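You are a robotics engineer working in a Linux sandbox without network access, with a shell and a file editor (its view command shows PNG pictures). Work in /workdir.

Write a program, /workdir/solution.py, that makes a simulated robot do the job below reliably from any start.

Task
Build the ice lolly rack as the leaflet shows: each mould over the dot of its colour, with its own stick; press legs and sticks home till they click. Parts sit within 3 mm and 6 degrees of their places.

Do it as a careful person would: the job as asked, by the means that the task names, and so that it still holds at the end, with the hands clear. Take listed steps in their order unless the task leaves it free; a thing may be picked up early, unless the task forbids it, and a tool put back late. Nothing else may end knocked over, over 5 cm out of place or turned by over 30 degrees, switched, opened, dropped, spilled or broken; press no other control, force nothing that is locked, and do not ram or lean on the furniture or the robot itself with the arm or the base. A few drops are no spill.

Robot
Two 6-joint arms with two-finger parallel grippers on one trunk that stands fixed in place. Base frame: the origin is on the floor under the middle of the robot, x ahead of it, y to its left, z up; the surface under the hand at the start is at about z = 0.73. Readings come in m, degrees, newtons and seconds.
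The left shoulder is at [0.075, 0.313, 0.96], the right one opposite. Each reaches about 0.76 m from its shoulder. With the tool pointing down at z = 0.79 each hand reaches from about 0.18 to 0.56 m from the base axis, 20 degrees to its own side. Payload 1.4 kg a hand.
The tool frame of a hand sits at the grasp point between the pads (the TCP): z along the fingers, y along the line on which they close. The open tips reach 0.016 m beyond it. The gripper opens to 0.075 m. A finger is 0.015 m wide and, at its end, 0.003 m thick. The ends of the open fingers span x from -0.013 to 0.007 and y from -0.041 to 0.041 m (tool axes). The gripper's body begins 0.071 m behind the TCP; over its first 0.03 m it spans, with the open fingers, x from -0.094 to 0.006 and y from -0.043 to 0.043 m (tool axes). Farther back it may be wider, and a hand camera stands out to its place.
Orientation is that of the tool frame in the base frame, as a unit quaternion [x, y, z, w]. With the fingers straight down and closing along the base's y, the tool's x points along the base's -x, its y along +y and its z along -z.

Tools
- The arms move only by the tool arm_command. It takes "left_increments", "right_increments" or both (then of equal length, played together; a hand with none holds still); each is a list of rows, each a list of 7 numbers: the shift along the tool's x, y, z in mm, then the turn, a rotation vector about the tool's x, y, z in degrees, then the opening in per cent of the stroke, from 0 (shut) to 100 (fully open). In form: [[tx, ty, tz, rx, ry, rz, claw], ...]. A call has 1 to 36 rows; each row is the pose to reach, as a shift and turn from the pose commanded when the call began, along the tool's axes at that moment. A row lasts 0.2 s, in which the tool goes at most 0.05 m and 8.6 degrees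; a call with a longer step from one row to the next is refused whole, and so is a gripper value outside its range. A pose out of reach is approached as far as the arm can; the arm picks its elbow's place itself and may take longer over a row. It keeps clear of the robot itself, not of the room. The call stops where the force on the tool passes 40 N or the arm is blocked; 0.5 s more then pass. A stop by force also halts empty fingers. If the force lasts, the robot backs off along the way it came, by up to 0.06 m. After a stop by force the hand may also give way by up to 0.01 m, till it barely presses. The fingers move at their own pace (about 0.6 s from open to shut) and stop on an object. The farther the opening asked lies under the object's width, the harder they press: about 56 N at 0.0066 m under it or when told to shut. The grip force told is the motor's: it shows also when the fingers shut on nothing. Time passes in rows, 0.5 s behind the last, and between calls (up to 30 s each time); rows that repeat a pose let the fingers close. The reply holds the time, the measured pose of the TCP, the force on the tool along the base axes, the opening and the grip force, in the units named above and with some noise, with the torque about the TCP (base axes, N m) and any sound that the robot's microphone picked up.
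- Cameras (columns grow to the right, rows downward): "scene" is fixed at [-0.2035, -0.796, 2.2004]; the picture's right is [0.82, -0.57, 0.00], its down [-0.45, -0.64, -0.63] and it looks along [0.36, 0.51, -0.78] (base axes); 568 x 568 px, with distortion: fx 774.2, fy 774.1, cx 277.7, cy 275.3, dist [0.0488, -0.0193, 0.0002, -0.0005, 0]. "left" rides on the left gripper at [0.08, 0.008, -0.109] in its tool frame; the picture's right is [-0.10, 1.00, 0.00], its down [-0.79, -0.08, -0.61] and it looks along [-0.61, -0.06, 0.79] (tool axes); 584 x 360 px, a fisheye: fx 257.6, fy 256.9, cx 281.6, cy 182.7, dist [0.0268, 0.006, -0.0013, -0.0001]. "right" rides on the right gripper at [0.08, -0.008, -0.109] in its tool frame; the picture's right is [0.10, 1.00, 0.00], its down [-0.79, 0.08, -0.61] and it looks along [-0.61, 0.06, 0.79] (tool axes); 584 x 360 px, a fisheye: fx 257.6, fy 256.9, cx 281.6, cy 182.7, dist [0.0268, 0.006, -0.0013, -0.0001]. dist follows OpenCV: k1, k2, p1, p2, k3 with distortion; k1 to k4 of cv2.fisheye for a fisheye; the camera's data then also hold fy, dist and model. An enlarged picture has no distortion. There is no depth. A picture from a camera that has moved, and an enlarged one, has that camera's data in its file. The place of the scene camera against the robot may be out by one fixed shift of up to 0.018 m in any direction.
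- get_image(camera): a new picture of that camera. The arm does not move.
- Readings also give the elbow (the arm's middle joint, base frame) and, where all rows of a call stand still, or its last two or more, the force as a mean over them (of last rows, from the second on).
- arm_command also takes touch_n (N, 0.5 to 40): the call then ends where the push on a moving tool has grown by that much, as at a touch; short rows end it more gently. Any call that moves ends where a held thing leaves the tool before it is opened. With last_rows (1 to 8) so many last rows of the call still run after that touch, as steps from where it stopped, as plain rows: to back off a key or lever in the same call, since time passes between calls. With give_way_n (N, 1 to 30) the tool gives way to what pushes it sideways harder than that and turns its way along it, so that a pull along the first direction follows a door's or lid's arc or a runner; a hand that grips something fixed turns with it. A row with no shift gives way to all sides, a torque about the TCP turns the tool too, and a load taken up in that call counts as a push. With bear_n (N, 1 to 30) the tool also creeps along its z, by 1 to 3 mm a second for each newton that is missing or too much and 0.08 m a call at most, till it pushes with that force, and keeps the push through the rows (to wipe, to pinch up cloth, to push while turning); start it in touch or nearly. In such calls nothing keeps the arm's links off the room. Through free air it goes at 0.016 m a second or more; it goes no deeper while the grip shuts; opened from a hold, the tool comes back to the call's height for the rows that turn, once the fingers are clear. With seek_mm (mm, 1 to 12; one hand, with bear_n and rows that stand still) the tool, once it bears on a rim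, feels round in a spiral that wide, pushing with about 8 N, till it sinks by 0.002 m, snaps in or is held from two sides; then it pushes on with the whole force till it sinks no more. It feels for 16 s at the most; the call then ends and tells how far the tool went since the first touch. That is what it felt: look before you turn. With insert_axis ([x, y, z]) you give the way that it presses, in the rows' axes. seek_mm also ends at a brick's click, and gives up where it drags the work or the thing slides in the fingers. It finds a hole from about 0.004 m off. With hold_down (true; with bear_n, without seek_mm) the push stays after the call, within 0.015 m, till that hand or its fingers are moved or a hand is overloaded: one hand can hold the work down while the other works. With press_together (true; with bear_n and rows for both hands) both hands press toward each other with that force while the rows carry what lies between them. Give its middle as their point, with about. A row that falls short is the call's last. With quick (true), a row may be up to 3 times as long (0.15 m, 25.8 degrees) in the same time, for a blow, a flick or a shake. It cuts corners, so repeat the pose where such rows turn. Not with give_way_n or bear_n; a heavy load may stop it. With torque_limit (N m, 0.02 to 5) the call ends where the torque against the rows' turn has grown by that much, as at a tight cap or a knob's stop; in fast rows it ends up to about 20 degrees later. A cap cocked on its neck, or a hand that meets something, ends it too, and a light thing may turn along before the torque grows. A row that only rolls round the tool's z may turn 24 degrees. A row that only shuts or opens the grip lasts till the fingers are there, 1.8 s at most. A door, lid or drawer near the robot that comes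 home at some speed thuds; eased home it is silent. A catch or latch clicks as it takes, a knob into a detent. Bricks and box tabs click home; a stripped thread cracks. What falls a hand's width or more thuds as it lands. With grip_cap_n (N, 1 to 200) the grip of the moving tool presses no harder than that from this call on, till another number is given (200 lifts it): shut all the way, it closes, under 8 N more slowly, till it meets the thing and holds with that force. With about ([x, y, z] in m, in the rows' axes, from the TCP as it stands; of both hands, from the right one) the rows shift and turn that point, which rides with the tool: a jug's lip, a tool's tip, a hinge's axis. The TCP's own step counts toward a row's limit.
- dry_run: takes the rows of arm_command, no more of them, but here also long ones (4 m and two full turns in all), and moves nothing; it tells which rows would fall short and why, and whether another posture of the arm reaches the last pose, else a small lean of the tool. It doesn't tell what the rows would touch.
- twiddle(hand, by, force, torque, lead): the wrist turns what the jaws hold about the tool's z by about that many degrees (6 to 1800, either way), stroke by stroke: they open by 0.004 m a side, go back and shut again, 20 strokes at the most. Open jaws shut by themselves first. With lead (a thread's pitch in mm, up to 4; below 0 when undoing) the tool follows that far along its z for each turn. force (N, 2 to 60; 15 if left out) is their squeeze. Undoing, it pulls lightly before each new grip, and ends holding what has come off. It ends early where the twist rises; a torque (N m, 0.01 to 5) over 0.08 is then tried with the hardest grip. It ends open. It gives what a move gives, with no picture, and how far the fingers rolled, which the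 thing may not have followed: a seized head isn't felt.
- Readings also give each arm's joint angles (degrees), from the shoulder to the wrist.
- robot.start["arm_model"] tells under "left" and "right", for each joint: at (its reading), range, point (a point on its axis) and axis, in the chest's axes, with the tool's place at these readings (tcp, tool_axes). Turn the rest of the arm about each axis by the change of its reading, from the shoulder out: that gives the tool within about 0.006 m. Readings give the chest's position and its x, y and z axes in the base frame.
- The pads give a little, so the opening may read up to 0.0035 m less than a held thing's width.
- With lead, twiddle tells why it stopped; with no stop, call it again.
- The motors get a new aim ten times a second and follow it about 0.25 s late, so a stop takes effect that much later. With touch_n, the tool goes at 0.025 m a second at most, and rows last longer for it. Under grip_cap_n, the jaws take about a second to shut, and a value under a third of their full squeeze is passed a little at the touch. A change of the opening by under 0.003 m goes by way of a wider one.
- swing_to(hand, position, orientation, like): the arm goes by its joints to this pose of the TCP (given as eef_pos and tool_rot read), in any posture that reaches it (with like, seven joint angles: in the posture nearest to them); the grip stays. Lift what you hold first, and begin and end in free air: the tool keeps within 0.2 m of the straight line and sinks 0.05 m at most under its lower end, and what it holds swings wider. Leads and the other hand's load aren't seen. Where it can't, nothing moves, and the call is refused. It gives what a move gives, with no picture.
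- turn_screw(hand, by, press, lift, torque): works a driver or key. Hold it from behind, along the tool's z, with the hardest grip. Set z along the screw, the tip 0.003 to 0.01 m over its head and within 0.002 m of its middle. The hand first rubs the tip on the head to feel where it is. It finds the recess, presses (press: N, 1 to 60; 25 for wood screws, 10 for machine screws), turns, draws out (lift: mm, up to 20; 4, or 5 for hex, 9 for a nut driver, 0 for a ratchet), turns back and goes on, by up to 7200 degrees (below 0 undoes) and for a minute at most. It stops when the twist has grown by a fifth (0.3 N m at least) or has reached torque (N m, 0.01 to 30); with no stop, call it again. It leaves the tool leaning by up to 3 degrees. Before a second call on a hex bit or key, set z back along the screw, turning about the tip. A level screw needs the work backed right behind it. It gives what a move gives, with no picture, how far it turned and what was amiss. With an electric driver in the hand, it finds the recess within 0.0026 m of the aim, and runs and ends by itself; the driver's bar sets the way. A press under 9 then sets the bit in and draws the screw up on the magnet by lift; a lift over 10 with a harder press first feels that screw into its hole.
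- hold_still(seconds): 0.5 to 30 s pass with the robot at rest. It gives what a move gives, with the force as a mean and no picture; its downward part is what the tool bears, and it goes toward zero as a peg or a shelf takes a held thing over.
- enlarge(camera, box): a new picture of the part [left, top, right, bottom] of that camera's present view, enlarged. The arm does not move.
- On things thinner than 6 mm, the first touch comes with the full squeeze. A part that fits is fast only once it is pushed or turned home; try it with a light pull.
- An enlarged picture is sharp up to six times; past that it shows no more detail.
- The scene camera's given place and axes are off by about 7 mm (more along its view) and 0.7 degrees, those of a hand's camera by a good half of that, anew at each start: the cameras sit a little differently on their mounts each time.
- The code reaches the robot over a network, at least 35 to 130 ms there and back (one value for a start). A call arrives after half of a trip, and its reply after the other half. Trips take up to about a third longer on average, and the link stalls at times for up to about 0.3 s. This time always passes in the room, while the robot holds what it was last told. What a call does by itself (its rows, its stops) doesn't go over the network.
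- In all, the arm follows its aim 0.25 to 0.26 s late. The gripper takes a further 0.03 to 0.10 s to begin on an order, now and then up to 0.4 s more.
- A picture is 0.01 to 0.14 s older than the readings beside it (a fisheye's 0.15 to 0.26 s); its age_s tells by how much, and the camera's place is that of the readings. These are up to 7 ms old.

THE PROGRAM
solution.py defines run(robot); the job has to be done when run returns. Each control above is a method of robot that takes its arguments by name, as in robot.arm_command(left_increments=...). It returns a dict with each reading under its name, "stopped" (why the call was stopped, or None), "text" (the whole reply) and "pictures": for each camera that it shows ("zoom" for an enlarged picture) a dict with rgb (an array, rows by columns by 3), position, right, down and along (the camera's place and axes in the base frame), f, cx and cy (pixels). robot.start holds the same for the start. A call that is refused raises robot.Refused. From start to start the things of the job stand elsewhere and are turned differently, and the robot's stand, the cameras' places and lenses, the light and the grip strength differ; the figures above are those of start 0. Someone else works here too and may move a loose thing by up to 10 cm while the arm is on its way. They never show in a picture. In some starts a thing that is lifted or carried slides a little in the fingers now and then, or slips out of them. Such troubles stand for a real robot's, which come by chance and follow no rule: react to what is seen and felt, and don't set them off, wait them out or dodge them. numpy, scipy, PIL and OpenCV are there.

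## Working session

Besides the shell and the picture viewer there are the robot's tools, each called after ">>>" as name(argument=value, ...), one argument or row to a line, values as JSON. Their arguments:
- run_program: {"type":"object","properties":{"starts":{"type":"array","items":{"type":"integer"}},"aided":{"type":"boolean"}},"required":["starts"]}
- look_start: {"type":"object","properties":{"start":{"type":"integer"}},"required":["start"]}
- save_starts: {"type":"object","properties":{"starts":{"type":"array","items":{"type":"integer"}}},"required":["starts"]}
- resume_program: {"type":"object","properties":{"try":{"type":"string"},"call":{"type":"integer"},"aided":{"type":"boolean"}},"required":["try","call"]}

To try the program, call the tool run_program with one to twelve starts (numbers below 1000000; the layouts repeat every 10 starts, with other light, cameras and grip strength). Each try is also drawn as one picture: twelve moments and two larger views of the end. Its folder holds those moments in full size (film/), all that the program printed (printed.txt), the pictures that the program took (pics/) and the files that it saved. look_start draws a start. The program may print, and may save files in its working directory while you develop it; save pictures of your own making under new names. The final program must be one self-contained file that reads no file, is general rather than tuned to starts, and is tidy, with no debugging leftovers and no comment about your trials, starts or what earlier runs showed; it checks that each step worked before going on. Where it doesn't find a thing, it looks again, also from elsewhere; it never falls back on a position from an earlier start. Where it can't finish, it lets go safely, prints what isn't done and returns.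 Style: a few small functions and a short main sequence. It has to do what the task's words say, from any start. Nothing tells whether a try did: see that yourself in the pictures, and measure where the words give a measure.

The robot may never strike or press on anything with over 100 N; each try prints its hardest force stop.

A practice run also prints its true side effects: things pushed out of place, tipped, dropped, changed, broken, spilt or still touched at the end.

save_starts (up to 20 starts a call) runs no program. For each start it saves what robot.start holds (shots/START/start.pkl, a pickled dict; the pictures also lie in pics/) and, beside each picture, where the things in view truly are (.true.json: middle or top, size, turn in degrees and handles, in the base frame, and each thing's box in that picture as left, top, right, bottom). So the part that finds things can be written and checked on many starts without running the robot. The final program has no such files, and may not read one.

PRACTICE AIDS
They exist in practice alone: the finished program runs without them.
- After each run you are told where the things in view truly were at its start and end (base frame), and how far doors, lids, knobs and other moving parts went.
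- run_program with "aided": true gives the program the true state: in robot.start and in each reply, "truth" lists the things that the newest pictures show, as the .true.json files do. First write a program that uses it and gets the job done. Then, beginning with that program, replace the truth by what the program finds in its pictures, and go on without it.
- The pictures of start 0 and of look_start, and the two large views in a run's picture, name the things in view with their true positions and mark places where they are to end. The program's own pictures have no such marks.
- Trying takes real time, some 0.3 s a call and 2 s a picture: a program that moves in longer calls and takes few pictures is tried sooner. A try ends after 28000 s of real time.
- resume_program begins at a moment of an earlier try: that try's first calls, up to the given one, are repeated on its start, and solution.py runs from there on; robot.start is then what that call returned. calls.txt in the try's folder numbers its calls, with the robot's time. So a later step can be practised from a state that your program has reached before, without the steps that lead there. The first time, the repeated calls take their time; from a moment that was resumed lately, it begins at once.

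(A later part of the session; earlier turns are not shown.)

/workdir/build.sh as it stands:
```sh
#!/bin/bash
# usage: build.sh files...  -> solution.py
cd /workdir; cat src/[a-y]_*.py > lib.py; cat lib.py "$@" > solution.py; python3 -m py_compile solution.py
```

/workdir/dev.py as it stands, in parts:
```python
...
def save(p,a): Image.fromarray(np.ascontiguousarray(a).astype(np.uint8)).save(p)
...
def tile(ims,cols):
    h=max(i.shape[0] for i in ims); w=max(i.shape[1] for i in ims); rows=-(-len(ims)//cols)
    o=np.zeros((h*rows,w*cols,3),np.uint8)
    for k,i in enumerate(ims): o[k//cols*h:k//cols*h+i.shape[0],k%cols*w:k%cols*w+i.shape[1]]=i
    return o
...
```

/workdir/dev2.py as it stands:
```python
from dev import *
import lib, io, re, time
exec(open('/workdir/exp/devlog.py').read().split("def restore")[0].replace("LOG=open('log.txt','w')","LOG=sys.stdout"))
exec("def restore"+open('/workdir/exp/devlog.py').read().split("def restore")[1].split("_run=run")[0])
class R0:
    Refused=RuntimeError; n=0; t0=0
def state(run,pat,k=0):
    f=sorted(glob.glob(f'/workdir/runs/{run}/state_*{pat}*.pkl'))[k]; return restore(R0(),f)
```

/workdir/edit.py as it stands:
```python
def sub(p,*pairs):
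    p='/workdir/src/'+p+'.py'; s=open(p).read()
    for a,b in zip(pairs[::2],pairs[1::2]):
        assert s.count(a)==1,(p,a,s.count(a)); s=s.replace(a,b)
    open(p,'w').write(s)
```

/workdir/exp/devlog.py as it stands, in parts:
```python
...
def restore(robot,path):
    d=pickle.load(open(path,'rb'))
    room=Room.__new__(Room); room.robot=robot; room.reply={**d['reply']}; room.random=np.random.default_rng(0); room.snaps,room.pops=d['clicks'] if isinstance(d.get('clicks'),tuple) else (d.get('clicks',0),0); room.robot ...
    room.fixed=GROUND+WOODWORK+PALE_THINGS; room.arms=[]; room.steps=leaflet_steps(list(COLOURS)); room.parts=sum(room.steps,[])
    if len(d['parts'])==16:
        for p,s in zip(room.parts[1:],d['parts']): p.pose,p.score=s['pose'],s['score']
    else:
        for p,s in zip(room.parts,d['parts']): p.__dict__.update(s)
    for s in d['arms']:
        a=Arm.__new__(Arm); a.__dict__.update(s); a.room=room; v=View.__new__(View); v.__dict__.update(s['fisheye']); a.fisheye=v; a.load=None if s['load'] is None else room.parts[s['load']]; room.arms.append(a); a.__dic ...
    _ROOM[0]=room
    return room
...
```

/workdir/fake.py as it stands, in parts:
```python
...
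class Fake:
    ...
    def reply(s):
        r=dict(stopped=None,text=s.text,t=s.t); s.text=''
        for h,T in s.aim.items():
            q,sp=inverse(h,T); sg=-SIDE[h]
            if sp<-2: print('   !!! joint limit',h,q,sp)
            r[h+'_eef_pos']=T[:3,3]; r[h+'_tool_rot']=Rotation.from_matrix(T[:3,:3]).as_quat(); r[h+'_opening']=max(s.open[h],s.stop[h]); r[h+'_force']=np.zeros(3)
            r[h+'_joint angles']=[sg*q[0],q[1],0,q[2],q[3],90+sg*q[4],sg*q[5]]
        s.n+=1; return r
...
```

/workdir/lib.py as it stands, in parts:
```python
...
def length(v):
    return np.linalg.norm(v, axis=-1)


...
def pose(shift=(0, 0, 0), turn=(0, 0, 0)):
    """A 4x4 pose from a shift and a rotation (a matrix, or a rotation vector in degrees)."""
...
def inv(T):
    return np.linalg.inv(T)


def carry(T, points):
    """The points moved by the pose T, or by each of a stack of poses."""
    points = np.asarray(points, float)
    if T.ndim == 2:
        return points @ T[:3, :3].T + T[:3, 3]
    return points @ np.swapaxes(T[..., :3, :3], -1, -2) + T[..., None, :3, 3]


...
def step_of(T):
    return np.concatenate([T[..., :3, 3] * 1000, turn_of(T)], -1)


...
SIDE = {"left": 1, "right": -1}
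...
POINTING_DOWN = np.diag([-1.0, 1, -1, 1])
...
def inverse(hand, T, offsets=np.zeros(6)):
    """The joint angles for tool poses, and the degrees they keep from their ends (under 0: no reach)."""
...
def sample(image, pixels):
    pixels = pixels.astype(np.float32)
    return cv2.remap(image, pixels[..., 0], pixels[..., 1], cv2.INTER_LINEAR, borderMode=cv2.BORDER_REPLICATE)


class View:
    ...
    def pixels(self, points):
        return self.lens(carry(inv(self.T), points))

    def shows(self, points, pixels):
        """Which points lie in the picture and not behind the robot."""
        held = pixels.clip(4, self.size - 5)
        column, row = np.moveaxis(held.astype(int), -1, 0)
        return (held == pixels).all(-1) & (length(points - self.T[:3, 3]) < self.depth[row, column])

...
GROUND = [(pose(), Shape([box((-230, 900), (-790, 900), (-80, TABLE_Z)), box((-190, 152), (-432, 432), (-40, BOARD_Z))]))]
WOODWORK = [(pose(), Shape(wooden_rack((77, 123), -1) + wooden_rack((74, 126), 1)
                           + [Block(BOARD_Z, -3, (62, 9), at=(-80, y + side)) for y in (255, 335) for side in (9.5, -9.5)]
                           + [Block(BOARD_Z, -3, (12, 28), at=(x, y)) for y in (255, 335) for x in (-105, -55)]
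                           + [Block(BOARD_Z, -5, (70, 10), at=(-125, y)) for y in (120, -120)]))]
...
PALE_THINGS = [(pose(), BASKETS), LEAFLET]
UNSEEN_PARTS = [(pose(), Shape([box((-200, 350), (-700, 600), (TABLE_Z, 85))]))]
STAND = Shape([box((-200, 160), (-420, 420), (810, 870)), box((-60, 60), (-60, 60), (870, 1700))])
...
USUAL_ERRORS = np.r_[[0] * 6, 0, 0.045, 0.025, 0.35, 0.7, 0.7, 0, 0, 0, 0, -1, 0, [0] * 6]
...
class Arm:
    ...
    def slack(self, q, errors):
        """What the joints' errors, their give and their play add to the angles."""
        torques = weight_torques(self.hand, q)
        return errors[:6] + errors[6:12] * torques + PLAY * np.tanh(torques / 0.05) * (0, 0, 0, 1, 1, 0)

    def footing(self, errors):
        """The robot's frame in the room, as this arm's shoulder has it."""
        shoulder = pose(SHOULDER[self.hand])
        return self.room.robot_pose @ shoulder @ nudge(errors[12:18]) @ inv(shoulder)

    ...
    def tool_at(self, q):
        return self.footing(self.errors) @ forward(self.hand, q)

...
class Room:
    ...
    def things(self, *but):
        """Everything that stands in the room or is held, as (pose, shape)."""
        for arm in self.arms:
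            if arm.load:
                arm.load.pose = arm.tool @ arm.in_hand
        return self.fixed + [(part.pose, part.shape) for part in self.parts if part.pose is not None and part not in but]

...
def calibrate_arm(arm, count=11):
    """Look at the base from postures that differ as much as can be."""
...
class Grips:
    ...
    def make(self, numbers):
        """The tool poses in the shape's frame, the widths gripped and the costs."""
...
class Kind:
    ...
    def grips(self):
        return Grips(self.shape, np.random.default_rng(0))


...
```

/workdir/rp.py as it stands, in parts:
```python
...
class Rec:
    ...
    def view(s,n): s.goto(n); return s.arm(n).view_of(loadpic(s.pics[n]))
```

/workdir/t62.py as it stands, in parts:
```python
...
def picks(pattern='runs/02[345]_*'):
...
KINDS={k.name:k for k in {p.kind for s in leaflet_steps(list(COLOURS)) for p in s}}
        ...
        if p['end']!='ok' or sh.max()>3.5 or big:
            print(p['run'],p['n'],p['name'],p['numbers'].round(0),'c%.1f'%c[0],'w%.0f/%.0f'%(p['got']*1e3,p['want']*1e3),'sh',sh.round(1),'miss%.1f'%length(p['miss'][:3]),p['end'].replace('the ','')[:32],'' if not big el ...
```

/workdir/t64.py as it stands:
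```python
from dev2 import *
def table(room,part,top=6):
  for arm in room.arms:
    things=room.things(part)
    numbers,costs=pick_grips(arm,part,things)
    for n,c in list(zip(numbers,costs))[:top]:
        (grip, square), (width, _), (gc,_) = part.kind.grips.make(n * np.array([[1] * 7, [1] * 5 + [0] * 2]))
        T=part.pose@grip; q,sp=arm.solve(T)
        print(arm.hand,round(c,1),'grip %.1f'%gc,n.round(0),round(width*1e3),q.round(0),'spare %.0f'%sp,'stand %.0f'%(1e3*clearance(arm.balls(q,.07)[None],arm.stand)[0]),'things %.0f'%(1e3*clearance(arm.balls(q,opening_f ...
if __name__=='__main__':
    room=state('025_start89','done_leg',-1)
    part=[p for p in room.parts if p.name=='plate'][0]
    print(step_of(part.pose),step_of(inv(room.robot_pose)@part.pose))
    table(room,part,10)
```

View /workdir/runs/025_start89/film.png

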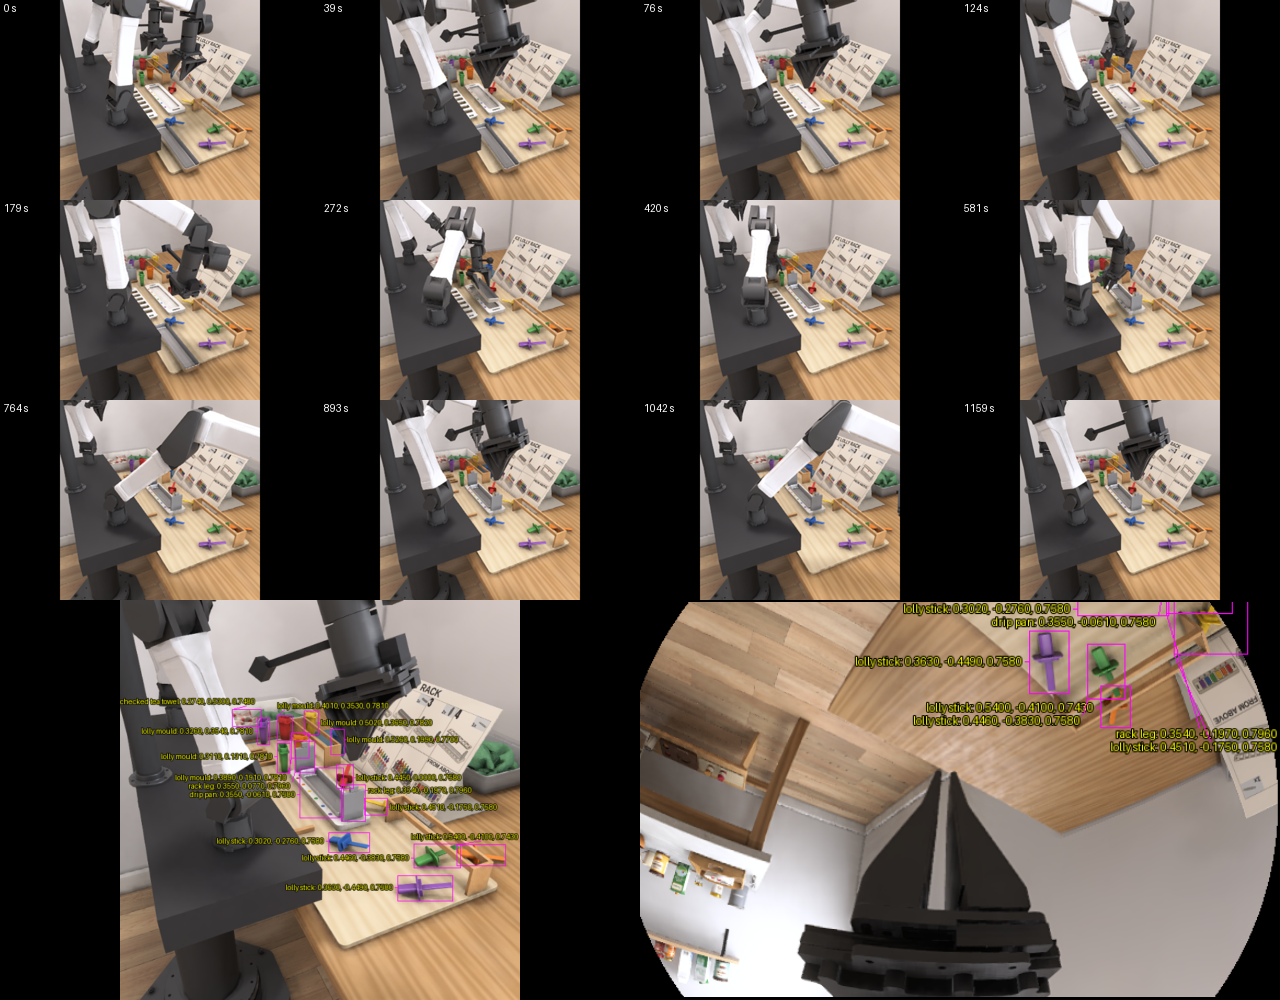

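```bash
cd /workdir; cat > t66.py <<'E'
from dev2 import *
import json
for run in sorted(glob.glob('runs/02[45]_*')):
    try: room=state(run[5:],'surveyed')
    except Exception as e: print(run,e); continue
    base=None
    for l in open(run+'/truth.jsonl'):
        for t in json.loads(l)[1]:
            if t['name']=='rack plate': base=t
        if base: break
    part=[p for p in room.parts if p.name=='plate'][0]
    c=np.array(base['centre'])*1e3+(0,0,3)
    print(run[5:],c,base['yaw'],[ (step_of(inv(a.footing(a.errors))@part.pose)[:3]-c).round(0).tolist() for a in room.arms],(step_of(inv(room.robot_pose)@part.pose)[:3]-c).round(0), room.reply['chest position'] if 'chest position' in room.reply else '')
E
OMP_NUM_THREADS=1 python3 t66.py; grep -n "STAND" old/*/d_model.py | tail -8 | cut -c1-200
```

```text
024_start70 [330.  90. 759.] -90.0 [[-7.0, -9.0, -6.0], [-14.0, -1.0, 1.0]] [13.  9. -1.] [-0.0001, -0.0, 0.9602]
024_start71 [380. -60. 759.] -90.0 [[8.0, -1.0, -11.0], [-3.0, 4.0, -7.0]] [-7. 16. -1.] [-0.0001, -0.0003, 0.9601]
024_start72 [330. -60. 759.] -90.0 [[-15.0, 2.0, -5.0], [-5.0, -2.0, -5.0]] [ -8. -16.  -1.] [-0.0, -0.0001, 0.9598]
024_start73 [330.  40. 759.] -90.0 [[-5.0, 0.0, -6.0], [11.0, 10.0, -2.0]] [ 1.  1. -1.] [-0.0001, -0.0, 0.9599]
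024_start74 [380. -10. 759.] -90.0 [[-1.0, 1.0, -12.0], [-28.0, 3.0, 5.0]] [-4.  5. -1.] [0.0001, 0.0001, 0.9601]
024_start75 [330. -10. 759.] -90.0 [[-15.0, -4.0, -2.0], [1.0, -3.0, -6.0]] [12. -9. -1.] [-0.0002, -0.0002, 0.9601]
024_start76 [280. -10. 759.] -90.0 [[8.0, 8.0, -7.0], [-3.0, -7.0, -5.0]] [-5.  2. -1.] [-0.0002, -0.0001, 0.96]
024_start77 [280. -10. 759.] -90.0 [[-14.0, 4.0, -4.0], [2.0, -6.0, -3.0]] [ -1. -23.  -1.] [-0.0001, -0.0, 0.96]
024_start78 [380. -60. 759.] -90.0 [[2.0, -3.0, -8.0], [-5.0, -5.0, -6.0]] [-13.  13.  -1.] [0.0001, 0.0001, 0.9601]
024_start79 [230. -60. 759.] -90.0 [[-20.0, -4.0, -2.0], [-17.0, -1.0, -2.0]] [15. -8. -1.] [-0.0001, 0.0, 0.96]
025_start80 [330.  90. 759.] -90.0 [[-6.0, -9.0, -5.0], [-13.0, -1.0, 1.0]] [13. 15. -1.] [-0.0, -0.0, 0.9599]
025_start81 [380. -60. 759.] -90.0 [[6.0, -1.0, -8.0], [-2.0, 5.0, -7.0]] [ 8. 21. -1.] [-0.0002, -0.0001, 0.9599]
025_start82 [330. -60. 759.] -90.0 [[-14.0, 1.0, -3.0], [-5.0, -4.0, -4.0]] [ -2. -22.  -1.] [-0.0, 0.0, 0.9601]
025_start83 [330.  40. 759.] -90.0 [[-5.0, -1.0, -7.0], [12.0, 9.0, -4.0]] [ 6. -5. -1.] [0.0, -0.0, 0.96]
025_start84 [380. -10. 759.] -90.0 [[-2.0, 2.0, -9.0], [-27.0, 4.0, 4.0]] [-6.  6. -1.] [0.0001, -0.0002, 0.9599]
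025_start85 [330. -10. 759.] -90.0 [[-14.0, -4.0, -3.0], [1.0, -3.0, -5.0]] [12. -3. -0.] [-0.0001, 0.0, 0.9599]
025_start86 [280. -10. 759.] -90.0 [[7.0, 8.0, -5.0], [-3.0, -9.0, -3.0]] [-11.  -2.  -0.] [0.0, -0.0, 0.9601]
025_start87 [280. -10. 759.] -90.0 [[-14.0, 4.0, 1.0], [2.0, -6.0, -0.0]] [ -3. -24.  -0.] [0.0, 0.0, 0.96]
025_start88 [380. -60. 759.] -90.0 [[2.0, -2.0, -4.0], [-5.0, -4.0, -5.0]] [-5. 10.  0.] [0.0001, 0.0, 0.96]
025_start89 [230. -60. 759.] -90.0 [[-20.0, -3.0, 0.0], [-17.0, -3.0, -1.0]] [ 19. -11.  -0.] [-0.0, 0.0003, 0.9601]
old/src_013/d_model.py:42:STAND = Shape([box((-200, 160), (-420, 420), (810, 870)), box((-60, 60), (-60, 60), (870, 1700))])
old/src_019/d_model.py:43:STAND = Shape([box((-200, 160), (-420, 420), (810, 870)), box((-60, 60), (-60, 60), (870, 1700))])
old/src_021/d_model.py:43:STAND = Shape([box((-200, 160), (-420, 420), (810, 870)), box((-60, 60), (-60, 60), (870, 1700))])
old/src_023/d_model.py:43:STAND = Shape([box((-200, 160), (-420, 420), (810, 870)), box((-60, 60), (-60, 60), (870, 1700))])
old/src_024/d_model.py:43:STAND = Shape([box((-200, 160), (-420, 420), (810, 870)), box((-60, 60), (-60, 60), (870, 1700))])
old/src_025/d_model.py:43:STAND = Shape([box((-200, 160), (-420, 420), (810, 870)), box((-60, 60), (-60, 60), (870, 1700))])
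```

```bash
cd /workdir; cat > t67.py <<'E'
from dev2 import *
import json
rows=[]
for run in sorted(glob.glob('runs/02[45]_*')):
    try: room=state(run[5:],'surveyed')
    except Exception as e: print(run,e); continue
    base=None
    for l in open(run+'/truth.jsonl'):
        for t in json.loads(l)[1]:
            if t['name']=='rack plate': base=t
        if base: break
    part=[p for p in room.parts if p.name=='plate'][0]
    c=np.array(base['centre'])+(0,0,.003)
    true=pose(part.pose[:3,3]-c)   # robot frame in room
    out=[]
    for P in ((.35,.1,.8),(.4,.25,.8),(.3,.3,.96)):
      o=[]
      for a in room.arms:
        T=pose(np.array(P)*(1,SIDE[a.hand],1))@POINTING_DOWN; q=inverse(a.hand,T)[0]
        real=inv(true)@a.tool_at(q+a.slack(q,a.errors))
        o.append((real[:3,3]-T[:3,3])*1e3)
      out.append(np.array(o))
    rows.append(out)
    print(run[5:],*[np.round(o).astype(int).tolist() for o in out])
rows=np.array(rows); print(rows.mean(2).mean(0),rows.mean(2).std(0))
E
OMP_NUM_THREADS=1 python3 t67.py
```

```text
024_start70 [[-1, 2, 1], [2, -7, 0]] [[-1, 0, 2], [0, -2, 1]] [[-1, -2, 1], [-2, 0, 1]]
024_start71 [[-2, -6, 2], [0, 0, -1]] [[-2, -2, 3], [1, 0, 0]] [[-1, -2, 3], [1, 0, -1]]
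024_start72 [[3, 7, 0], [4, -2, 0]] [[0, 2, 1], [2, 0, 2]] [[0, 0, 2], [0, -1, 1]]
024_start73 [[0, 1, 1], [-2, 4, 2]] [[-1, -1, 2], [0, -1, 2]] [[-1, -1, 1], [-1, -1, 2]]
024_start74 [[-1, 1, 1], [3, -13, -1]] [[-1, 0, 2], [0, -3, 0]] [[-1, 1, 1], [-2, 1, 1]]
024_start75 [[2, 5, -1], [-1, 1, 1]] [[0, 1, 1], [0, 0, 2]] [[0, -2, 1], [1, 0, 2]]
024_start76 [[1, -3, 1], [2, -2, 1]] [[1, -1, 2], [1, 0, 1]] [[0, 2, 2], [0, -1, 0]]
024_start77 [[3, 10, 1], [1, 1, 0]] [[0, 3, 3], [0, 1, 0]] [[-1, 2, 2], [-1, -1, 1]]
024_start78 [[0, -2, 1], [2, -2, 1]] [[0, 0, 2], [0, 0, 2]] [[0, 0, 2], [-2, 0, 2]]
024_start79 [[2, 7, 2], [2, -7, 1]] [[0, 2, 3], [1, -1, 2]] [[-1, -2, 3], [0, 1, 1]]
025_start80 [[-1, 1, 1], [2, -8, 0]] [[0, 0, 2], [0, -3, 1]] [[0, -2, 2], [-1, -1, 1]]
025_start81 [[-1, -6, 1], [0, 0, 1]] [[0, -2, 2], [1, 0, 1]] [[-1, -2, 2], [0, 0, 0]]
025_start82 [[2, 8, -1], [3, -1, -1]] [[0, 2, 1], [1, 1, 1]] [[0, 0, 1], [-2, 1, 0]]
025_start83 [[0, 2, 1], [-2, 5, 3]] [[0, 0, 2], [1, 0, 4]] [[0, 0, 2], [-1, -1, 4]]
025_start84 [[0, 0, 0], [3, -15, 1]] [[0, -1, 1], [0, -5, 2]] [[-1, -1, 0], [-2, -1, 2]]
025_start85 [[1, 6, 1], [0, 1, 1]] [[-1, 2, 2], [1, 0, 1]] [[-1, -2, 2], [1, 0, 2]]
025_start86 [[2, -3, -1], [3, -1, -1]] [[1, -1, -1], [0, 0, 0]] [[0, 2, 0], [-1, -1, -1]]
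025_start87 [[4, 8, -1], [2, 1, -1]] [[1, 2, 1], [1, 0, 0]] [[-1, 1, 1], [0, -1, 0]]
025_start88 [[0, -3, 0], [2, -2, -1]] [[0, -1, 0], [1, 0, 0]] [[-1, -1, 0], [0, -1, 0]]
025_start89 [[2, 7, 0], [2, -6, 0]] [[1, 1, 0], [1, 0, 1]] [[-1, -1, 0], [0, 1, 0]]
[[ 1.07 -0.33  0.44]
 [ 0.24 -0.1   1.33]
 [-0.65 -0.39  1.19]] [[1.23 3.52 0.78]
 [0.44 1.12 0.8 ]
 [0.54 0.68 0.72]]
```

```bash
cd /workdir; cat dev.py rp.py mont.py; ls runs/025_start89/pics | head -20; ls runs/025_start89/pics | wc -l; cat runs/025_start89/pics/$(ls runs/025_start89/pics | grep json | sed -n 20p) | head -c 900
```

```text
from lib import *
import json, pickle, glob, os, sys
from PIL import Image
np.set_printoptions(precision=2,suppress=True,linewidth=170)
def loadpic(p):
    d=json.load(open(p[:-4]+'.json')); d['rgb']=np.array(Image.open(p).convert('RGB')); return d
def save(p,a): Image.fromarray(np.ascontiguousarray(a).astype(np.uint8)).save(p)
def rect(v,O,u,w,ur,wr,s=4,grid=10):
    """plane O + a*u + b*w ; a to the right, b up; ranges in mm"""
    a=np.arange(ur[0]*s,ur[1]*s)/s; b=np.arange(wr[1]*s,wr[0]*s,-1)/s
    P=np.array(O)+a[None,:,None]*np.array(u)/1e3+b[:,None,None]*np.array(w)/1e3
    px=v.pixels(P).astype(np.float32); im=cv2.remap(v.rgb,px[...,0],px[...,1],cv2.INTER_CUBIC)
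    if grid:
        o=im.copy()
        for g in range(-1000,1000,grid):
            x=int((g-ur[0])*s); y=int((wr[1]-g)*s)
            cv2.line(o,(x,0),(x,9999),(0,0,255),1); cv2.line(o,(0,y),(9999,y),(0,0,255),1)
        im=cv2.addWeighted(im,.78,o,.22,0)
        for g in range(-1000,1000,grid*2):
            x=int((g-ur[0])*s); y=int((wr[1]-g)*s)
            cv2.putText(im,str(g),(x+1,10),0,.35,(255,0,0)); cv2.putText(im,str(g),(1,y-1),0,.35,(255,0,0))
    return im
def tile(ims,cols):
    h=max(i.shape[0] for i in ims); w=max(i.shape[1] for i in ims); rows=-(-len(ims)//cols)
    o=np.zeros((h*rows,w*cols,3),np.uint8)
    for k,i in enumerate(ims): o[k//cols*h:k//cols*h+i.shape[0],k%cols*w:k%cols*w+i.shape[1]]=i
    return o
def draw(v,items,scale=1,col=(255,0,255)):
    im=cv2.resize(v.rgb,None,fx=scale,fy=scale,interpolation=cv2.INTER_CUBIC)
    for T,shape in items:
        _,px,n,_=outline(v,shape,T)
        for p in (px+.5)*scale-.5: cv2.circle(im,tuple(np.rint(p*16).astype(int)),12,col,-1,cv2.LINE_AA,4)
    return im
class FakeRobot:
    Refused=RuntimeError
    def __init__(self,start): self.start=start
def mkview(d):
    v=View.__new__(View); v.__dict__.update(d); v.maps={}
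    if v.smooth is None: v.smooth=cv2.GaussianBlur(v.rgb.astype(np.float32),(0,0),.8); v.depth=v.depth.astype(np.float32)
    return v
def load(i,run='011'):
    d=pickle.load(open(f'/workdir/runs/{run}_start{10+i}/data.pkl','rb')); room=Room(FakeRobot(d['start'])); room.robot_pose=d['robot_pose']
    for a,s in zip(room.arms,d['arms']): a.__dict__.update(s)
    room.fixed=GROUND+WOODWORK+PALE_THINGS
    room.views=[mkview(v) for h,v in d['views']]; room.fingers=[(h,mkview(v),T,w) for h,v,T,w in d['fingers']]
    tr={}
    for f in glob.glob(f'/workdir/shots/{i}/pics/*.true.json'):
        for t in json.load(open(f))['things']: tr[(t['name'],tuple(t['centre']))]=t
    c=[t for t in tr.values() if t['name']=='rack plate'][0]['centre']; room.origin=np.array([c[0]+.125,c[1],.759])
    room.truth=[dict(t,at=np.array(t['centre'])-room.origin) for t in tr.values()]
    return room
def plot(series,title='',size=(400,300)):
    im=np.full((size[1],size[0],3),255,np.uint8); P=np.vstack([np.c_[x,y] for x,y in series]); lo,hi=P.min(0),P.max(0); rng=np.random.default_rng(0)
    f=lambda p:np.rint([20,size[1]-20]+(p-lo)/(hi-lo+1e-9)*[size[0]-40,40-size[1]]).astype(int)
    z=f(np.zeros(2)); cv2.line(im,(int(z[0]),0),(int(z[0]),999),(200,200,200)); cv2.line(im,(0,int(z[1])),(999,int(z[1])),(200,200,200))
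    for x,y in series:
        c=tuple(int(a) for a in rng.integers(0,220,3)); p=f(np.c_[x,y]); cv2.polylines(im,[p],False,c,1,cv2.LINE_AA)
        for q in p: cv2.circle(im,tuple(map(int,q)),2,c,-1)
    cv2.putText(im,f'{title} x {lo[0]:.2f}..{hi[0]:.2f} y {lo[1]:.2f}..{hi[1]:.2f}',(5,12),0,.42,(0,0,0)); return im
"""views of a recorded run, rebuilt with the run's calibration"""
from dev2 import *
from t21 import parse
class Rec:
    def __init__(s,run):
        s.run=run; s.room=state(run,'surveyed'); s.R={d['n']:d for d in parse(f'/workdir/runs/{run}/replies.txt')}
        pics=[p for p in sorted(glob.glob(f'/workdir/runs/{run}/pics/*.png'),key=lambda p:int(os.path.basename(p).split('_')[0])) if not os.path.basename(p).startswith('000')]
        s.pics=dict(zip([n for n,d in s.R.items() if d['name'] in('get_image','enlarge')],pics))
    def goto(s,n):
        while 'left_eef_pos' not in s.R[n]: n-=1
        s.room.reply=s.R[n]
        for a in s.room.arms: a.aim=tool_of(a.hand,s.R[n]); a.swivel=a.read[0]
    def arm(s,n): return s.room.arms[s.R[n]['args']['camera']=='right']
    def view(s,n): s.goto(n); return s.arm(n).view_of(loadpic(s.pics[n]))
import sys
from PIL import Image, ImageDraw
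def mont(out, files, cols=3, scale=1.0):
    ims=[Image.open(f).convert('RGB') for f in files]
    w=int(max(i.width for i in ims)*scale); h=int(max(i.height for i in ims)*scale)
    rows=(len(ims)+cols-1)//cols
    W=Image.new('RGB',(w*cols,h*rows))
    for k,(im,f) in enumerate(zip(ims,files)):
        im=im.resize((int(im.width*scale),int(im.height*scale)),Image.LANCZOS)
        ImageDraw.Draw(im).text((3,3),f.split('/')[-1],fill=(255,0,0))
        W.paste(im,((k%cols)*w,(k//cols)*h))
    W.save(out)
if __name__=='__main__':
    mont(sys.argv[1],sys.argv[4:],int(sys.argv[2]),float(sys.argv[3]))
000_left.json
000_left.png
000_right.json
000_right.png
000_scene.json
000_scene.png
005_left.json
005_left.png
008_zoom.json
008_zoom.png
012_zoom.json
012_zoom.png
015_zoom.json
015_zoom.png
020_zoom.json
020_zoom.png
024_zoom.json
024_zoom.png
028_zoom.json
028_zoom.png
408
{"position": [0.4044, 0.1455, 1.0391], "right": [-0.7823, 0.6226, 0.0157], "down": [0.568, 0.7031, 0.4279], "along": [0.2554, 0.3437, -0.9037], "f": 257.6, "cx": 281.6, "cy": 182.7, "fy": 256.9, "dist": [0.0268, 0.006, -0.0013, -0.0001], "model": "fisheye", "age_s": 0.165}
```

```bash
cd /workdir; cat > t68.py <<'E'
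from rp import *
def stand_pose(room):
    tips=[]
    for arm in room.arms:
        q=inverse(arm.hand,pose((0.35,0.28*SIDE[arm.hand],0.9))@POINTING_DOWN)[0]
        tips.append(arm.tool_at(q+arm.slack(q,arm.errors))[:3,3])
    x,y,_=tips[0]-tips[1]
    return pose(np.mean(tips,0),(0,0,np.degrees(np.arctan2(-x,y))))@pose((-0.35,0,-0.9))
r=Rec('025_start89'); S=stand_pose(r.room); print(step_of(S))
ims=[]
for n in r.pics:
    if r.R[n]['name']!='get_image' or not 30<n<800: continue
    v=r.view(n)
    edge=carry(S,np.array([(0.16,y,.87) for y in np.arange(-.42,.421,.01)]))
    px=v.pixels(edge); ok=((px>0)&(px<v.size)).all(1)&(carry(inv(v.T),edge)[:,2]>0)
    if ok.sum()>25:
        im=v.rgb.copy()
        for z,col in((.87,(255,0,255)),(.81,(0,255,255))):
            P=np.vstack([[(0.16,y,z) for y in np.arange(-.42,.421,.01)]]+[[(x,s*.42,z) for x in np.arange(0,.16,.01)] for s in(1,-1)])
            for p in v.pixels(carry(S,P)): cv2.circle(im,tuple(np.rint(p).astype(int)),1,col,-1)
        ims.append((im.astype(float)/255)**.6*255); print(n,(carry(inv(S),v.T[:3,3])*1e3).round(0))
    if len(ims)==9: break
save('v/shelf.png',tile([i.astype(np.uint8) for i in ims],3))
E
OMP_NUM_THREADS=1 python3 t68.py
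```

```text
[-355.02   59.52 -757.85    0.      0.      0.04]
43 [ 247.  -34. 1058.]
46 [ 422.  -18. 1055.]
64 [ 410.  356. 1080.]
108 [ 238. -102. 1043.]
367 [ 248.  -32. 1053.]
370 [ 412.  -23. 1047.]
376 [ 573.  184. 1059.]
382 [ 253.  148. 1057.]
388 [ 399.  327. 1027.]
```

View /workdir/v/shelf.png

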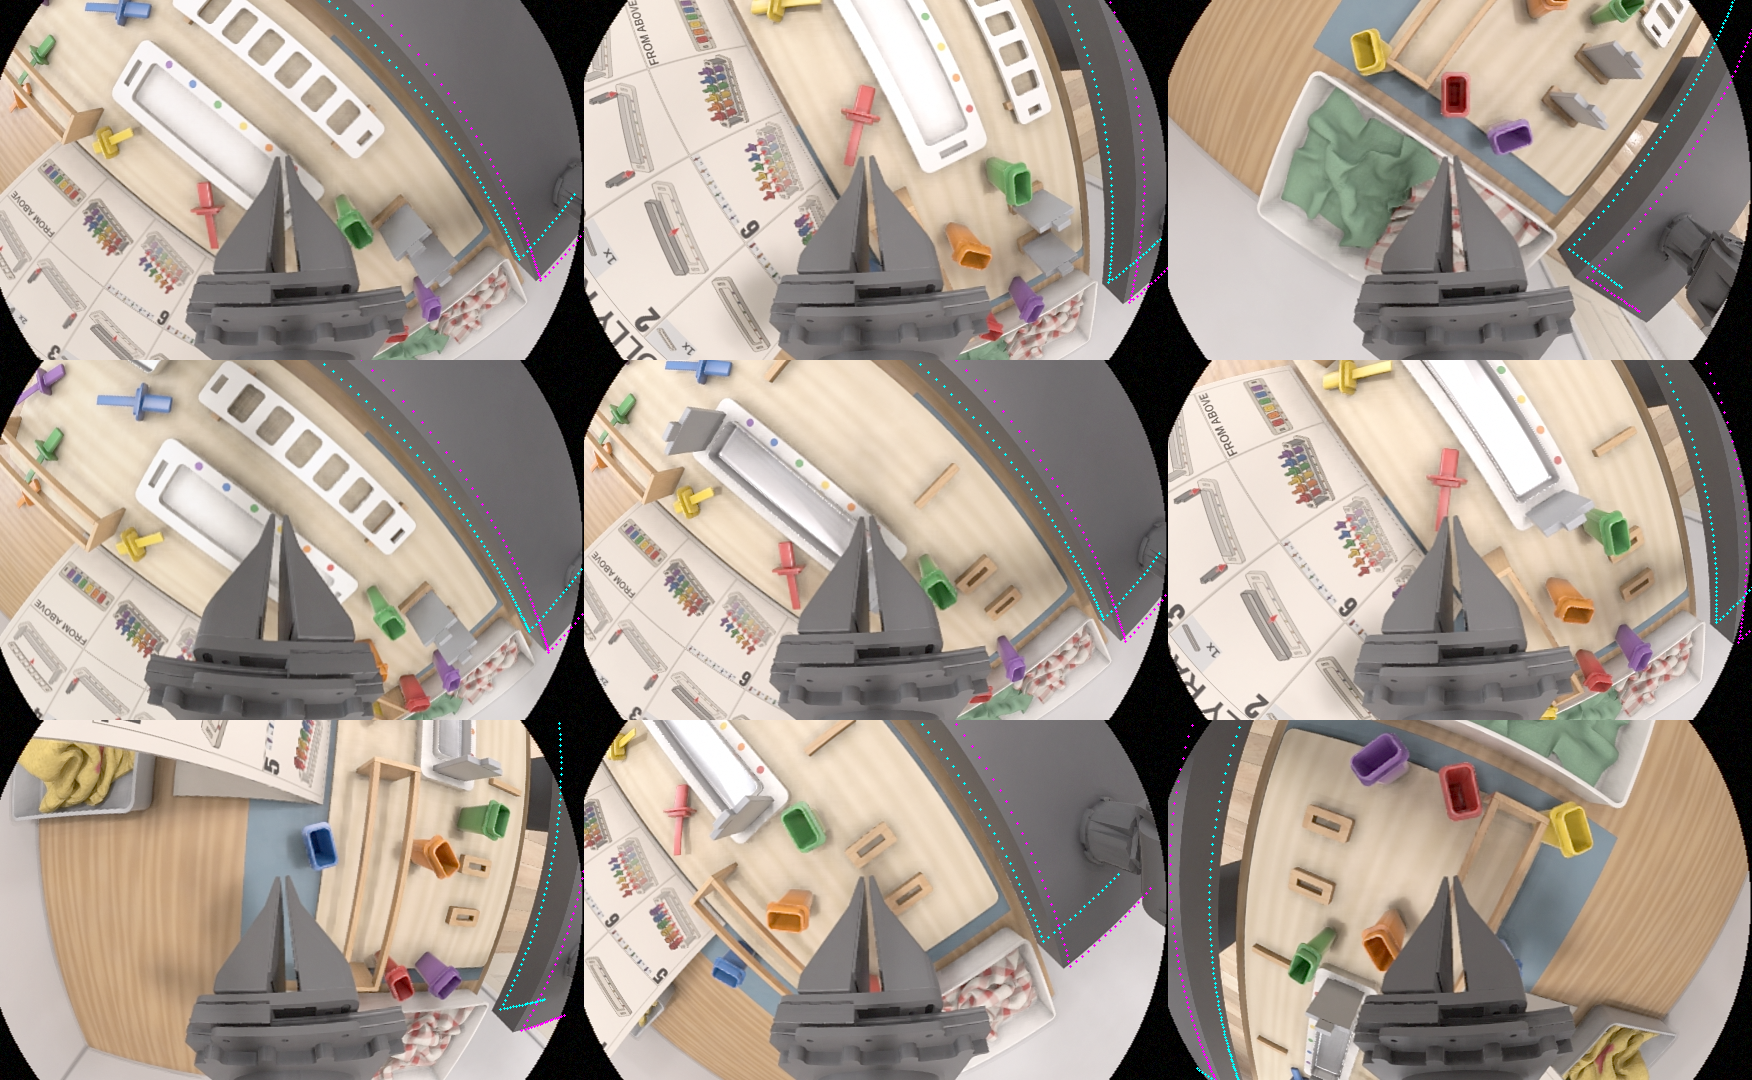

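```bash
cd /workdir; cat > t69.py <<'E'
from rp import *
def stand_pose(room):
    tips=[]
    for arm in room.arms:
        q=inverse(arm.hand,pose((0.35,0.28*SIDE[arm.hand],0.9))@POINTING_DOWN)[0]
        tips.append(arm.tool_at(q+arm.slack(q,arm.errors))[:3,3])
    x,y,_=tips[0]-tips[1]
    return pose(np.mean(tips,0),(0,0,np.degrees(np.arctan2(-x,y))))@pose((-0.35,0,-0.9))
for run in ('025_start89','025_start86','025_start87','025_start84'):
  r=Rec(run); S=stand_pose(r.room); print(run,step_of(S))
  views=[r.view(n) for n in r.pics if r.R[n]['name']=='get_image' and 30<n<400]
  for ys in (np.arange(-.38,-.2,.01),np.arange(-.15,.15,.01),np.arange(.2,.38,.01)):
    xs=np.arange(.13,.2,.001); zs=np.arange(.77,.86,.002); tot=np.zeros((len(xs),len(zs))); cnt=0
    for v in views:
        eye=carry(inv(S),v.T[:3,3])
        if eye[0]<.2: continue
        G=np.stack(np.meshgrid(xs,zs,ys,indexing='ij'),-1)[...,[0,2,1]].reshape(-1,len(ys),3)
        P=carry(S,G); px=v.pixels(P); ok=v.shows(P,px).all(0)&(length((px-v.centre)/v.f)<1.08).all(0)
        if ok.sum()<4: continue
        g=np.log(v.smooth.mean(2)+10).astype(np.float32)
        d=sample(g,v.pixels(carry(S,G+(.002,0,-.002))))-sample(g,v.pixels(carry(S,G-(.002,0,-.002))))
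        tot+=d[:,ok].clip(0,.7).mean(1).reshape(tot.shape); cnt+=1
    i,j=np.unravel_index(tot.argmax(),tot.shape); print('  y %.2f'%ys.mean(),'x %.0f z %.0f'%(xs[i]*1e3,zs[j]*1e3),cnt,round(tot.max()/max(cnt,1),2))
E
OMP_NUM_THREADS=1 python3 t69.py
```

```text
025_start89 [-355.02   59.52 -757.85    0.      0.      0.04]
  y -0.29 x 193 z 824 4 0.66
  y -0.00 x 187 z 812 5 0.61
  y 0.29 x 177 z 770 8 0.43
025_start86 [-405.15   10.21 -758.96    0.      0.     -0.07]
  y -0.29 x 157 z 788 5 0.57
  y -0.00 x 156 z 780 2 0.36
  y 0.29 x 158 z 790 5 0.68
025_start87 [-404.55   10.44 -757.47    0.      0.      0.06]
  y -0.29 x 160 z 792 11 0.59
  y -0.00 x 163 z 796 10 0.44
  y 0.29 x 160 z 794 8 0.64
025_start84 [-505.4     8.76 -757.07    0.      0.     -0.08]
  y -0.29 x 151 z 782 5 0.54
  y -0.00 x 175 z 806 4 0.37
  y 0.29 x 151 z 784 6 0.69
```

```bash
cd /workdir; grep -n "\.stand\b" src/*.py | cut -c1-170; ls exp; cat exp/r*.py 2>/dev/null | head -40
```

```text
src/f_arm.py:112:        return clearance(balls, self.room.things(self.load) + self.stand, self.other.balls(), most)
src/i_plan.py:108:        space[able] = clearance(balls, things + arm.stand, most=0.015)
src/i_plan.py:184:        if apart > 0.015 and clearance(bodies[None], things + giver.stand)[0] > 0.025:
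src/k_moves.py:33:        for body, near in product(bodies, (things[:len(GROUND)], things[len(GROUND):] + arm.stand)):
b70.py
devlog.py
e1.py
e10.py
e2.py
e3.py
e4.py
e5.py
e6.py
e7.py
e8.py
e9.py
none.py
short.py
```

```bash
cd /workdir; PYTHONPATH=. python3 - <<'E'
from edit import sub
sub('f_arm','''    @property
    def stand(self):
        return [(self.footing(self.errors), STAND)]

''','','self.room.things(self.load) + self.stand','self.room.things(self.load) + self.room.stand')
sub('i_plan','things + arm.stand','things + arm.room.stand','things + giver.stand','things + room.stand')
sub('k_moves','+ arm.stand','+ arm.room.stand')
sub('d_model','(-420, 420), (810, 870))','(-425, 425), (785, 870))')
sub('g_room','''        self.arms = [Arm(self, hand) for hand in SIDE]
''','''        self.arms = [Arm(self, hand) for hand in SIDE]
        self.place_stand()

    def place_stand(self):
        """Place the robot's stand by where the hands truly are when they read as pointing down before it."""
        read = [inverse(arm.hand, pose((0.35, 0.28 * SIDE[arm.hand], 0.9)) @ POINTING_DOWN)[0] for arm in self.arms]
        left, right = (arm.tool_at(q + arm.slack(q, arm.errors))[:3, 3] for arm, q in zip(self.arms, read))
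        x, y, _ = left - right
        self.stand = [(pose((left + right) / 2, (0, 0, np.degrees(np.arctan2(-x, y)))) @ pose((-0.35, 0, -0.9)), STAND)]
''','''                    room.fixed = GROUND + WOODWORK + PALE_THINGS + UNSEEN_PARTS
''','''                    room.fixed = GROUND + WOODWORK + PALE_THINGS + UNSEEN_PARTS
                    room.place_stand()
''')
sub('m_main','''        calibrate_arm(arm)
''','''        calibrate_arm(arm)
        room.place_stand()
''')
E
sed -i 's/^    _ROOM\[0\]=room$/    _ROOM[0]=room; room.place_stand()/' exp/devlog.py; sed -i 's/arm\.stand/room.stand/' t64.py; ./build.sh; OMP_NUM_THREADS=1 python3 t64.py
cat > t70.py <<'E'
from dev2 import *
for i in range(10):
    room=state('025_start8%d'%i,'surveyed'); S=room.stand[0][0]; out=[]
    for reset in ((1,),(0,1)):
        for k in reset: room.arms[k].errors=USUAL_ERRORS
        room.place_stand(); out.append(step_of(inv(S)@room.stand[0][0])[[0,1,2,5]].round(0))
    print(i,*out)
E
OMP_NUM_THREADS=1 python3 t70.py
```

```text
[-124.87   -0.6     0.64    0.08    0.23    0.08] [248.6  -70.61 758.64   0.08   0.23  -0.25]
left 0.5 grip 0.2 [  1.   1.   1.  -3. 184.   1.   1.] 56 [-68.  46.  91.  41.   4.  24.] spare 48 stand 9 things 8
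left 0.5 grip 0.2 [  1.   1.   3.  -5. 174.  -1.   2.] 56 [-70.  54.  77.  55.  -1.  22.] spare 34 stand 7 things 6
left 0.5 grip 0.3 [  1.   1.   3.  -2. 176.   2.   1.] 56 [-69.  53.  78.  55.   1.  22.] spare 34 stand 11 things 8
left 0.6 grip 0.2 [  1.   1.   2.  -4. 166.  -1.   0.] 56 [-71.  63.  63.  68.  -4.  19.] spare 21 stand 8 things 7
left 0.6 grip 0.3 [  1.   1.   1.  -2. 192.   0.   0.] 56 [-67.  39. 101.  29.   6.  23.] spare 58 stand 10 things 9
left 0.6 grip 0.3 [  1.   1.  -2.  -3. 213.  -1.  -1.] 56 [-63.  30. 125.  -4.  15.  21.] spare 34 stand 10 things 6
left 0.6 grip 0.3 [  1.   1.  -2.  -3. 220.   0.  -1.] 56 [-61.  29. 132. -15.  20.  22.] spare 28 stand 11 things 7
left 0.6 grip 0.3 [  1.   1.  -1.  -2. 212.   0.  -0.] 56 [-63.  29. 125.  -2.  16.  23.] spare 35 stand 11 things 8
left 0.6 grip 0.3 [  1.   1.   6.  -6. 185.   0.   0.] 56 [-68.  45.  93.  39.   3.  22.] spare 50 stand 10 things 5
left 0.6 grip 0.3 [  1.   1.  -0.  -2. 219.  -4.  -1.] 56 [-63.  27. 133. -17.  15.  20.] spare 26 stand 7 things 7
right 0.5 grip 0.2 [  1.   0.  -3.  -2. 202.   3.   1.] 56 [ 66.  46. 100.  54.  10. -22.] spare 35 stand 7 things 6
right 0.5 grip 0.2 [  1.   0.  -3.  -3. 198.   2.   2.] 56 [ 65.  44. 103.  50.   7. -22.] spare 39 stand 9 things 7
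right 0.5 grip 0.2 [  1.   0.  -3.  -3. 181.   2.   1.] 56 [ 62.  30. 121.  30.   1. -27.] spare 39 stand 8 things 7
right 0.5 grip 0.2 [  1.   0.  -3.  -1. 201.  -2.  -2.] 56 [ 65.  47.  98.  56.   6. -27.] spare 33 stand 9 things 7
right 0.5 grip 0.3 [  1.   0.  -3.  -1. 192.   1.  -0.] 56 [ 64.  38. 109.  44.   5. -26.] spare 45 stand 8 things 9
right 0.6 grip 0.3 [  1.   0.  -1.  -4. 166.  -1.   0.] 56 [ 56.  21. 134.  15. -10. -33.] spare 27 stand 12 things 6
right 0.6 grip 0.3 [  1.   0.  -3.  -2. 184.   1.   2.] 56 [ 62.  32. 118.  34.   1. -26.] spare 42 stand 9 things 9
right 0.6 grip 0.3 [  1.   0.  -1.  -2. 165.   1.  -0.] 56 [ 57.  20. 136.  13.  -8. -32.] spare 25 stand 8 things 8
right 0.7 grip 0.3 [  1.   0.   2.  -6. 198.   0.   0.] 56 [ 65.  45. 101.  51.   6. -25.] spare 38 stand 10 things 4
right 0.7 grip 0.3 [  1.   0.  -8.  -7. 183.   0.   3.] 56 [ 61.  31. 120.  32.   0. -26.] spare 40 stand 10 things 5
0 [ 1. -8.  1.  0.] [ -8. -26.   2.   2.]
1 [-3. -7.  2. -1.] [ -8. -23.   3.   0.]
2 [3. 7. 2. 1.] [ 1. 15.  3.  1.]
3 [ 2. -0. -0.  0.] [-4. -6.  1.  2.]
4 [ 4. -7.  1.  1.] [ 7. -6.  2.  0.]
5 [-6.  9.  1. -1.] [-12.   3.   2.  -0.]
6 [ 3. -3.  2.  1.] [11.  7.  4. -1.]
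7 [ 1. 11.  1.  0.] [ 3. 26.  3. -0.]
8 [  6. -13.   1.   1.] [  3. -21.   3.   2.]
9 [-9. 16.  1. -2.] [-19.   9.   3.   0.]
```

```bash
cd /workdir; cat > t71.py <<'E'
from t62 import *
P=picks()
bad=np.array([p['end']!='ok' for p in P])
c=np.array([KINDS[p['name'].split()[-1]].grips.make(p['numbers'][None])[2][0] for p in P])
print([(f'{a}-{b}',int(((c>=a)&(c<b)).sum()),int(bad[(c>=a)&(c<b)].sum())) for a,b in((0,.7),(.7,1),(1,1.5),(1.5,2),(2,3),(3,1e9))])
for p,b in zip(P,c):
    if b>1.7: print(p['run'],p['name'],p['numbers'].round(0),'w%.0f/%.0f'%(p['got']*1e3,p['want']*1e3),'c %.1f'%(min(b,99)),p['end'].replace('the ','')[:34])
E
OMP_NUM_THREADS=1 python3 t71.py
```

```text
[('0-0.7', 336, 15), ('0.7-1', 89, 8), ('1-1.5', 33, 6), ('1.5-2', 7, 4), ('2-3', 11, 4), ('3-1000000000.0', 12, 7)]
023_start50 yellow stick [  1.   1.   3.  -0. 231.  -5.  20.] w42/46 c 2.3 ok
023_start51 orange stick [  1.   0.  12.   1. 221.   3.  12.] w0/46 c 3.3 fingers have missed orange stick
023_start58 pan [  1.   1.   1.  25. 199.   4.  -4.] w55/56 c 2.0 ok
023_start58 orange mould [  1.   1.   9.   2. 326.  -2.  19.] w45/48 c 3.8 ok
024_start70 pan [  1.   1.  -2.  25. 224. -10.  -4.] w55/56 c 2.2 ok
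024_start70 orange stick [  1.   0.   5.  32. 252. -13. -17.] w19/20 c 2.3 ok
024_start71 blue stick [  1.   1. -11.   1. 132.   4. -12.] w45/46 c 1.9 ok
024_start71 orange stick [  1.   0.  13.   0. 224.   9.  10.] w2/46 c 4.3 fingers have missed orange stick
024_start78 pan [  1.   1.   6.  26. 157.  -9.  -6.] w56/56 c 2.2 ok
024_start78 orange mould [  1.   1.  11.   2. 325.  -0.  20.] w47/48 c 4.0 ok
024_start79 leg [  1.   1.  -7.  60. 116.  11.  23.] w55/56 c 6.1 ok
024_start79 leg [  1.   1.   7.  21. 239.  -8.  11.] w55/56 c 2.3 ok
025_start81 blue stick [  1.   1. -11.   1. 132.   5. -12.] w45/46 c 1.9 blue stick has left hand
025_start81 orange stick [  1.   0.  12.  -0. 223.  10.  13.] w2/46 c 3.7 fingers have missed orange stick
025_start82 yellow stick [  1.   1.   9.   2. 306. -16.  -4.] w8/46 c 2.7 fingers have missed yellow stick
025_start83 pan [  1.   0. -14.  25. 129. -13.   6.] w57/56 c 3.2 pan is caught on something
025_start83 pan [  1.   0.  -8.  25. 135.  -2. -14.] w56/56 c 3.1 ok
025_start83 orange mould [  1.   1.  -1.  16. 236. -18.   5.] w2/38 c 2.3 fingers have missed orange mould
025_start83 orange mould [  1.   1.  11.  11. 259. -11. -16.] w47/38 c 2.3 fingers have missed orange mould
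025_start84 pan [  1.   0. -21.  25. 156.   2.   4.] w55/56 c 2.0 ok
025_start88 orange mould [  1.   1.  11.   3. 325.   0.  19.] w70/48 c 3.8 fingers have missed orange mould
025_start88 orange mould [  1.   1.   9.   3. 325.   0.  21.] w69/48 c 4.1 fingers have missed orange mould
025_start88 orange mould [  1.   1.  10.   3. 326.   1.  23.] w71/48 c 5.0 fingers have missed orange mould
025_start88 orange mould [  1.   1.  12.   1. 325.   5.  16.] w46/48 c 4.8 ok
025_start89 pan [  1.   1.  -0.  26. 161.   8.  -2.] w56/56 c 2.1 ok
025_start89 plate [  1.   0.   3.   1. 181. -11.  -0.] w10/56 c 2.5 fingers have missed plate
```

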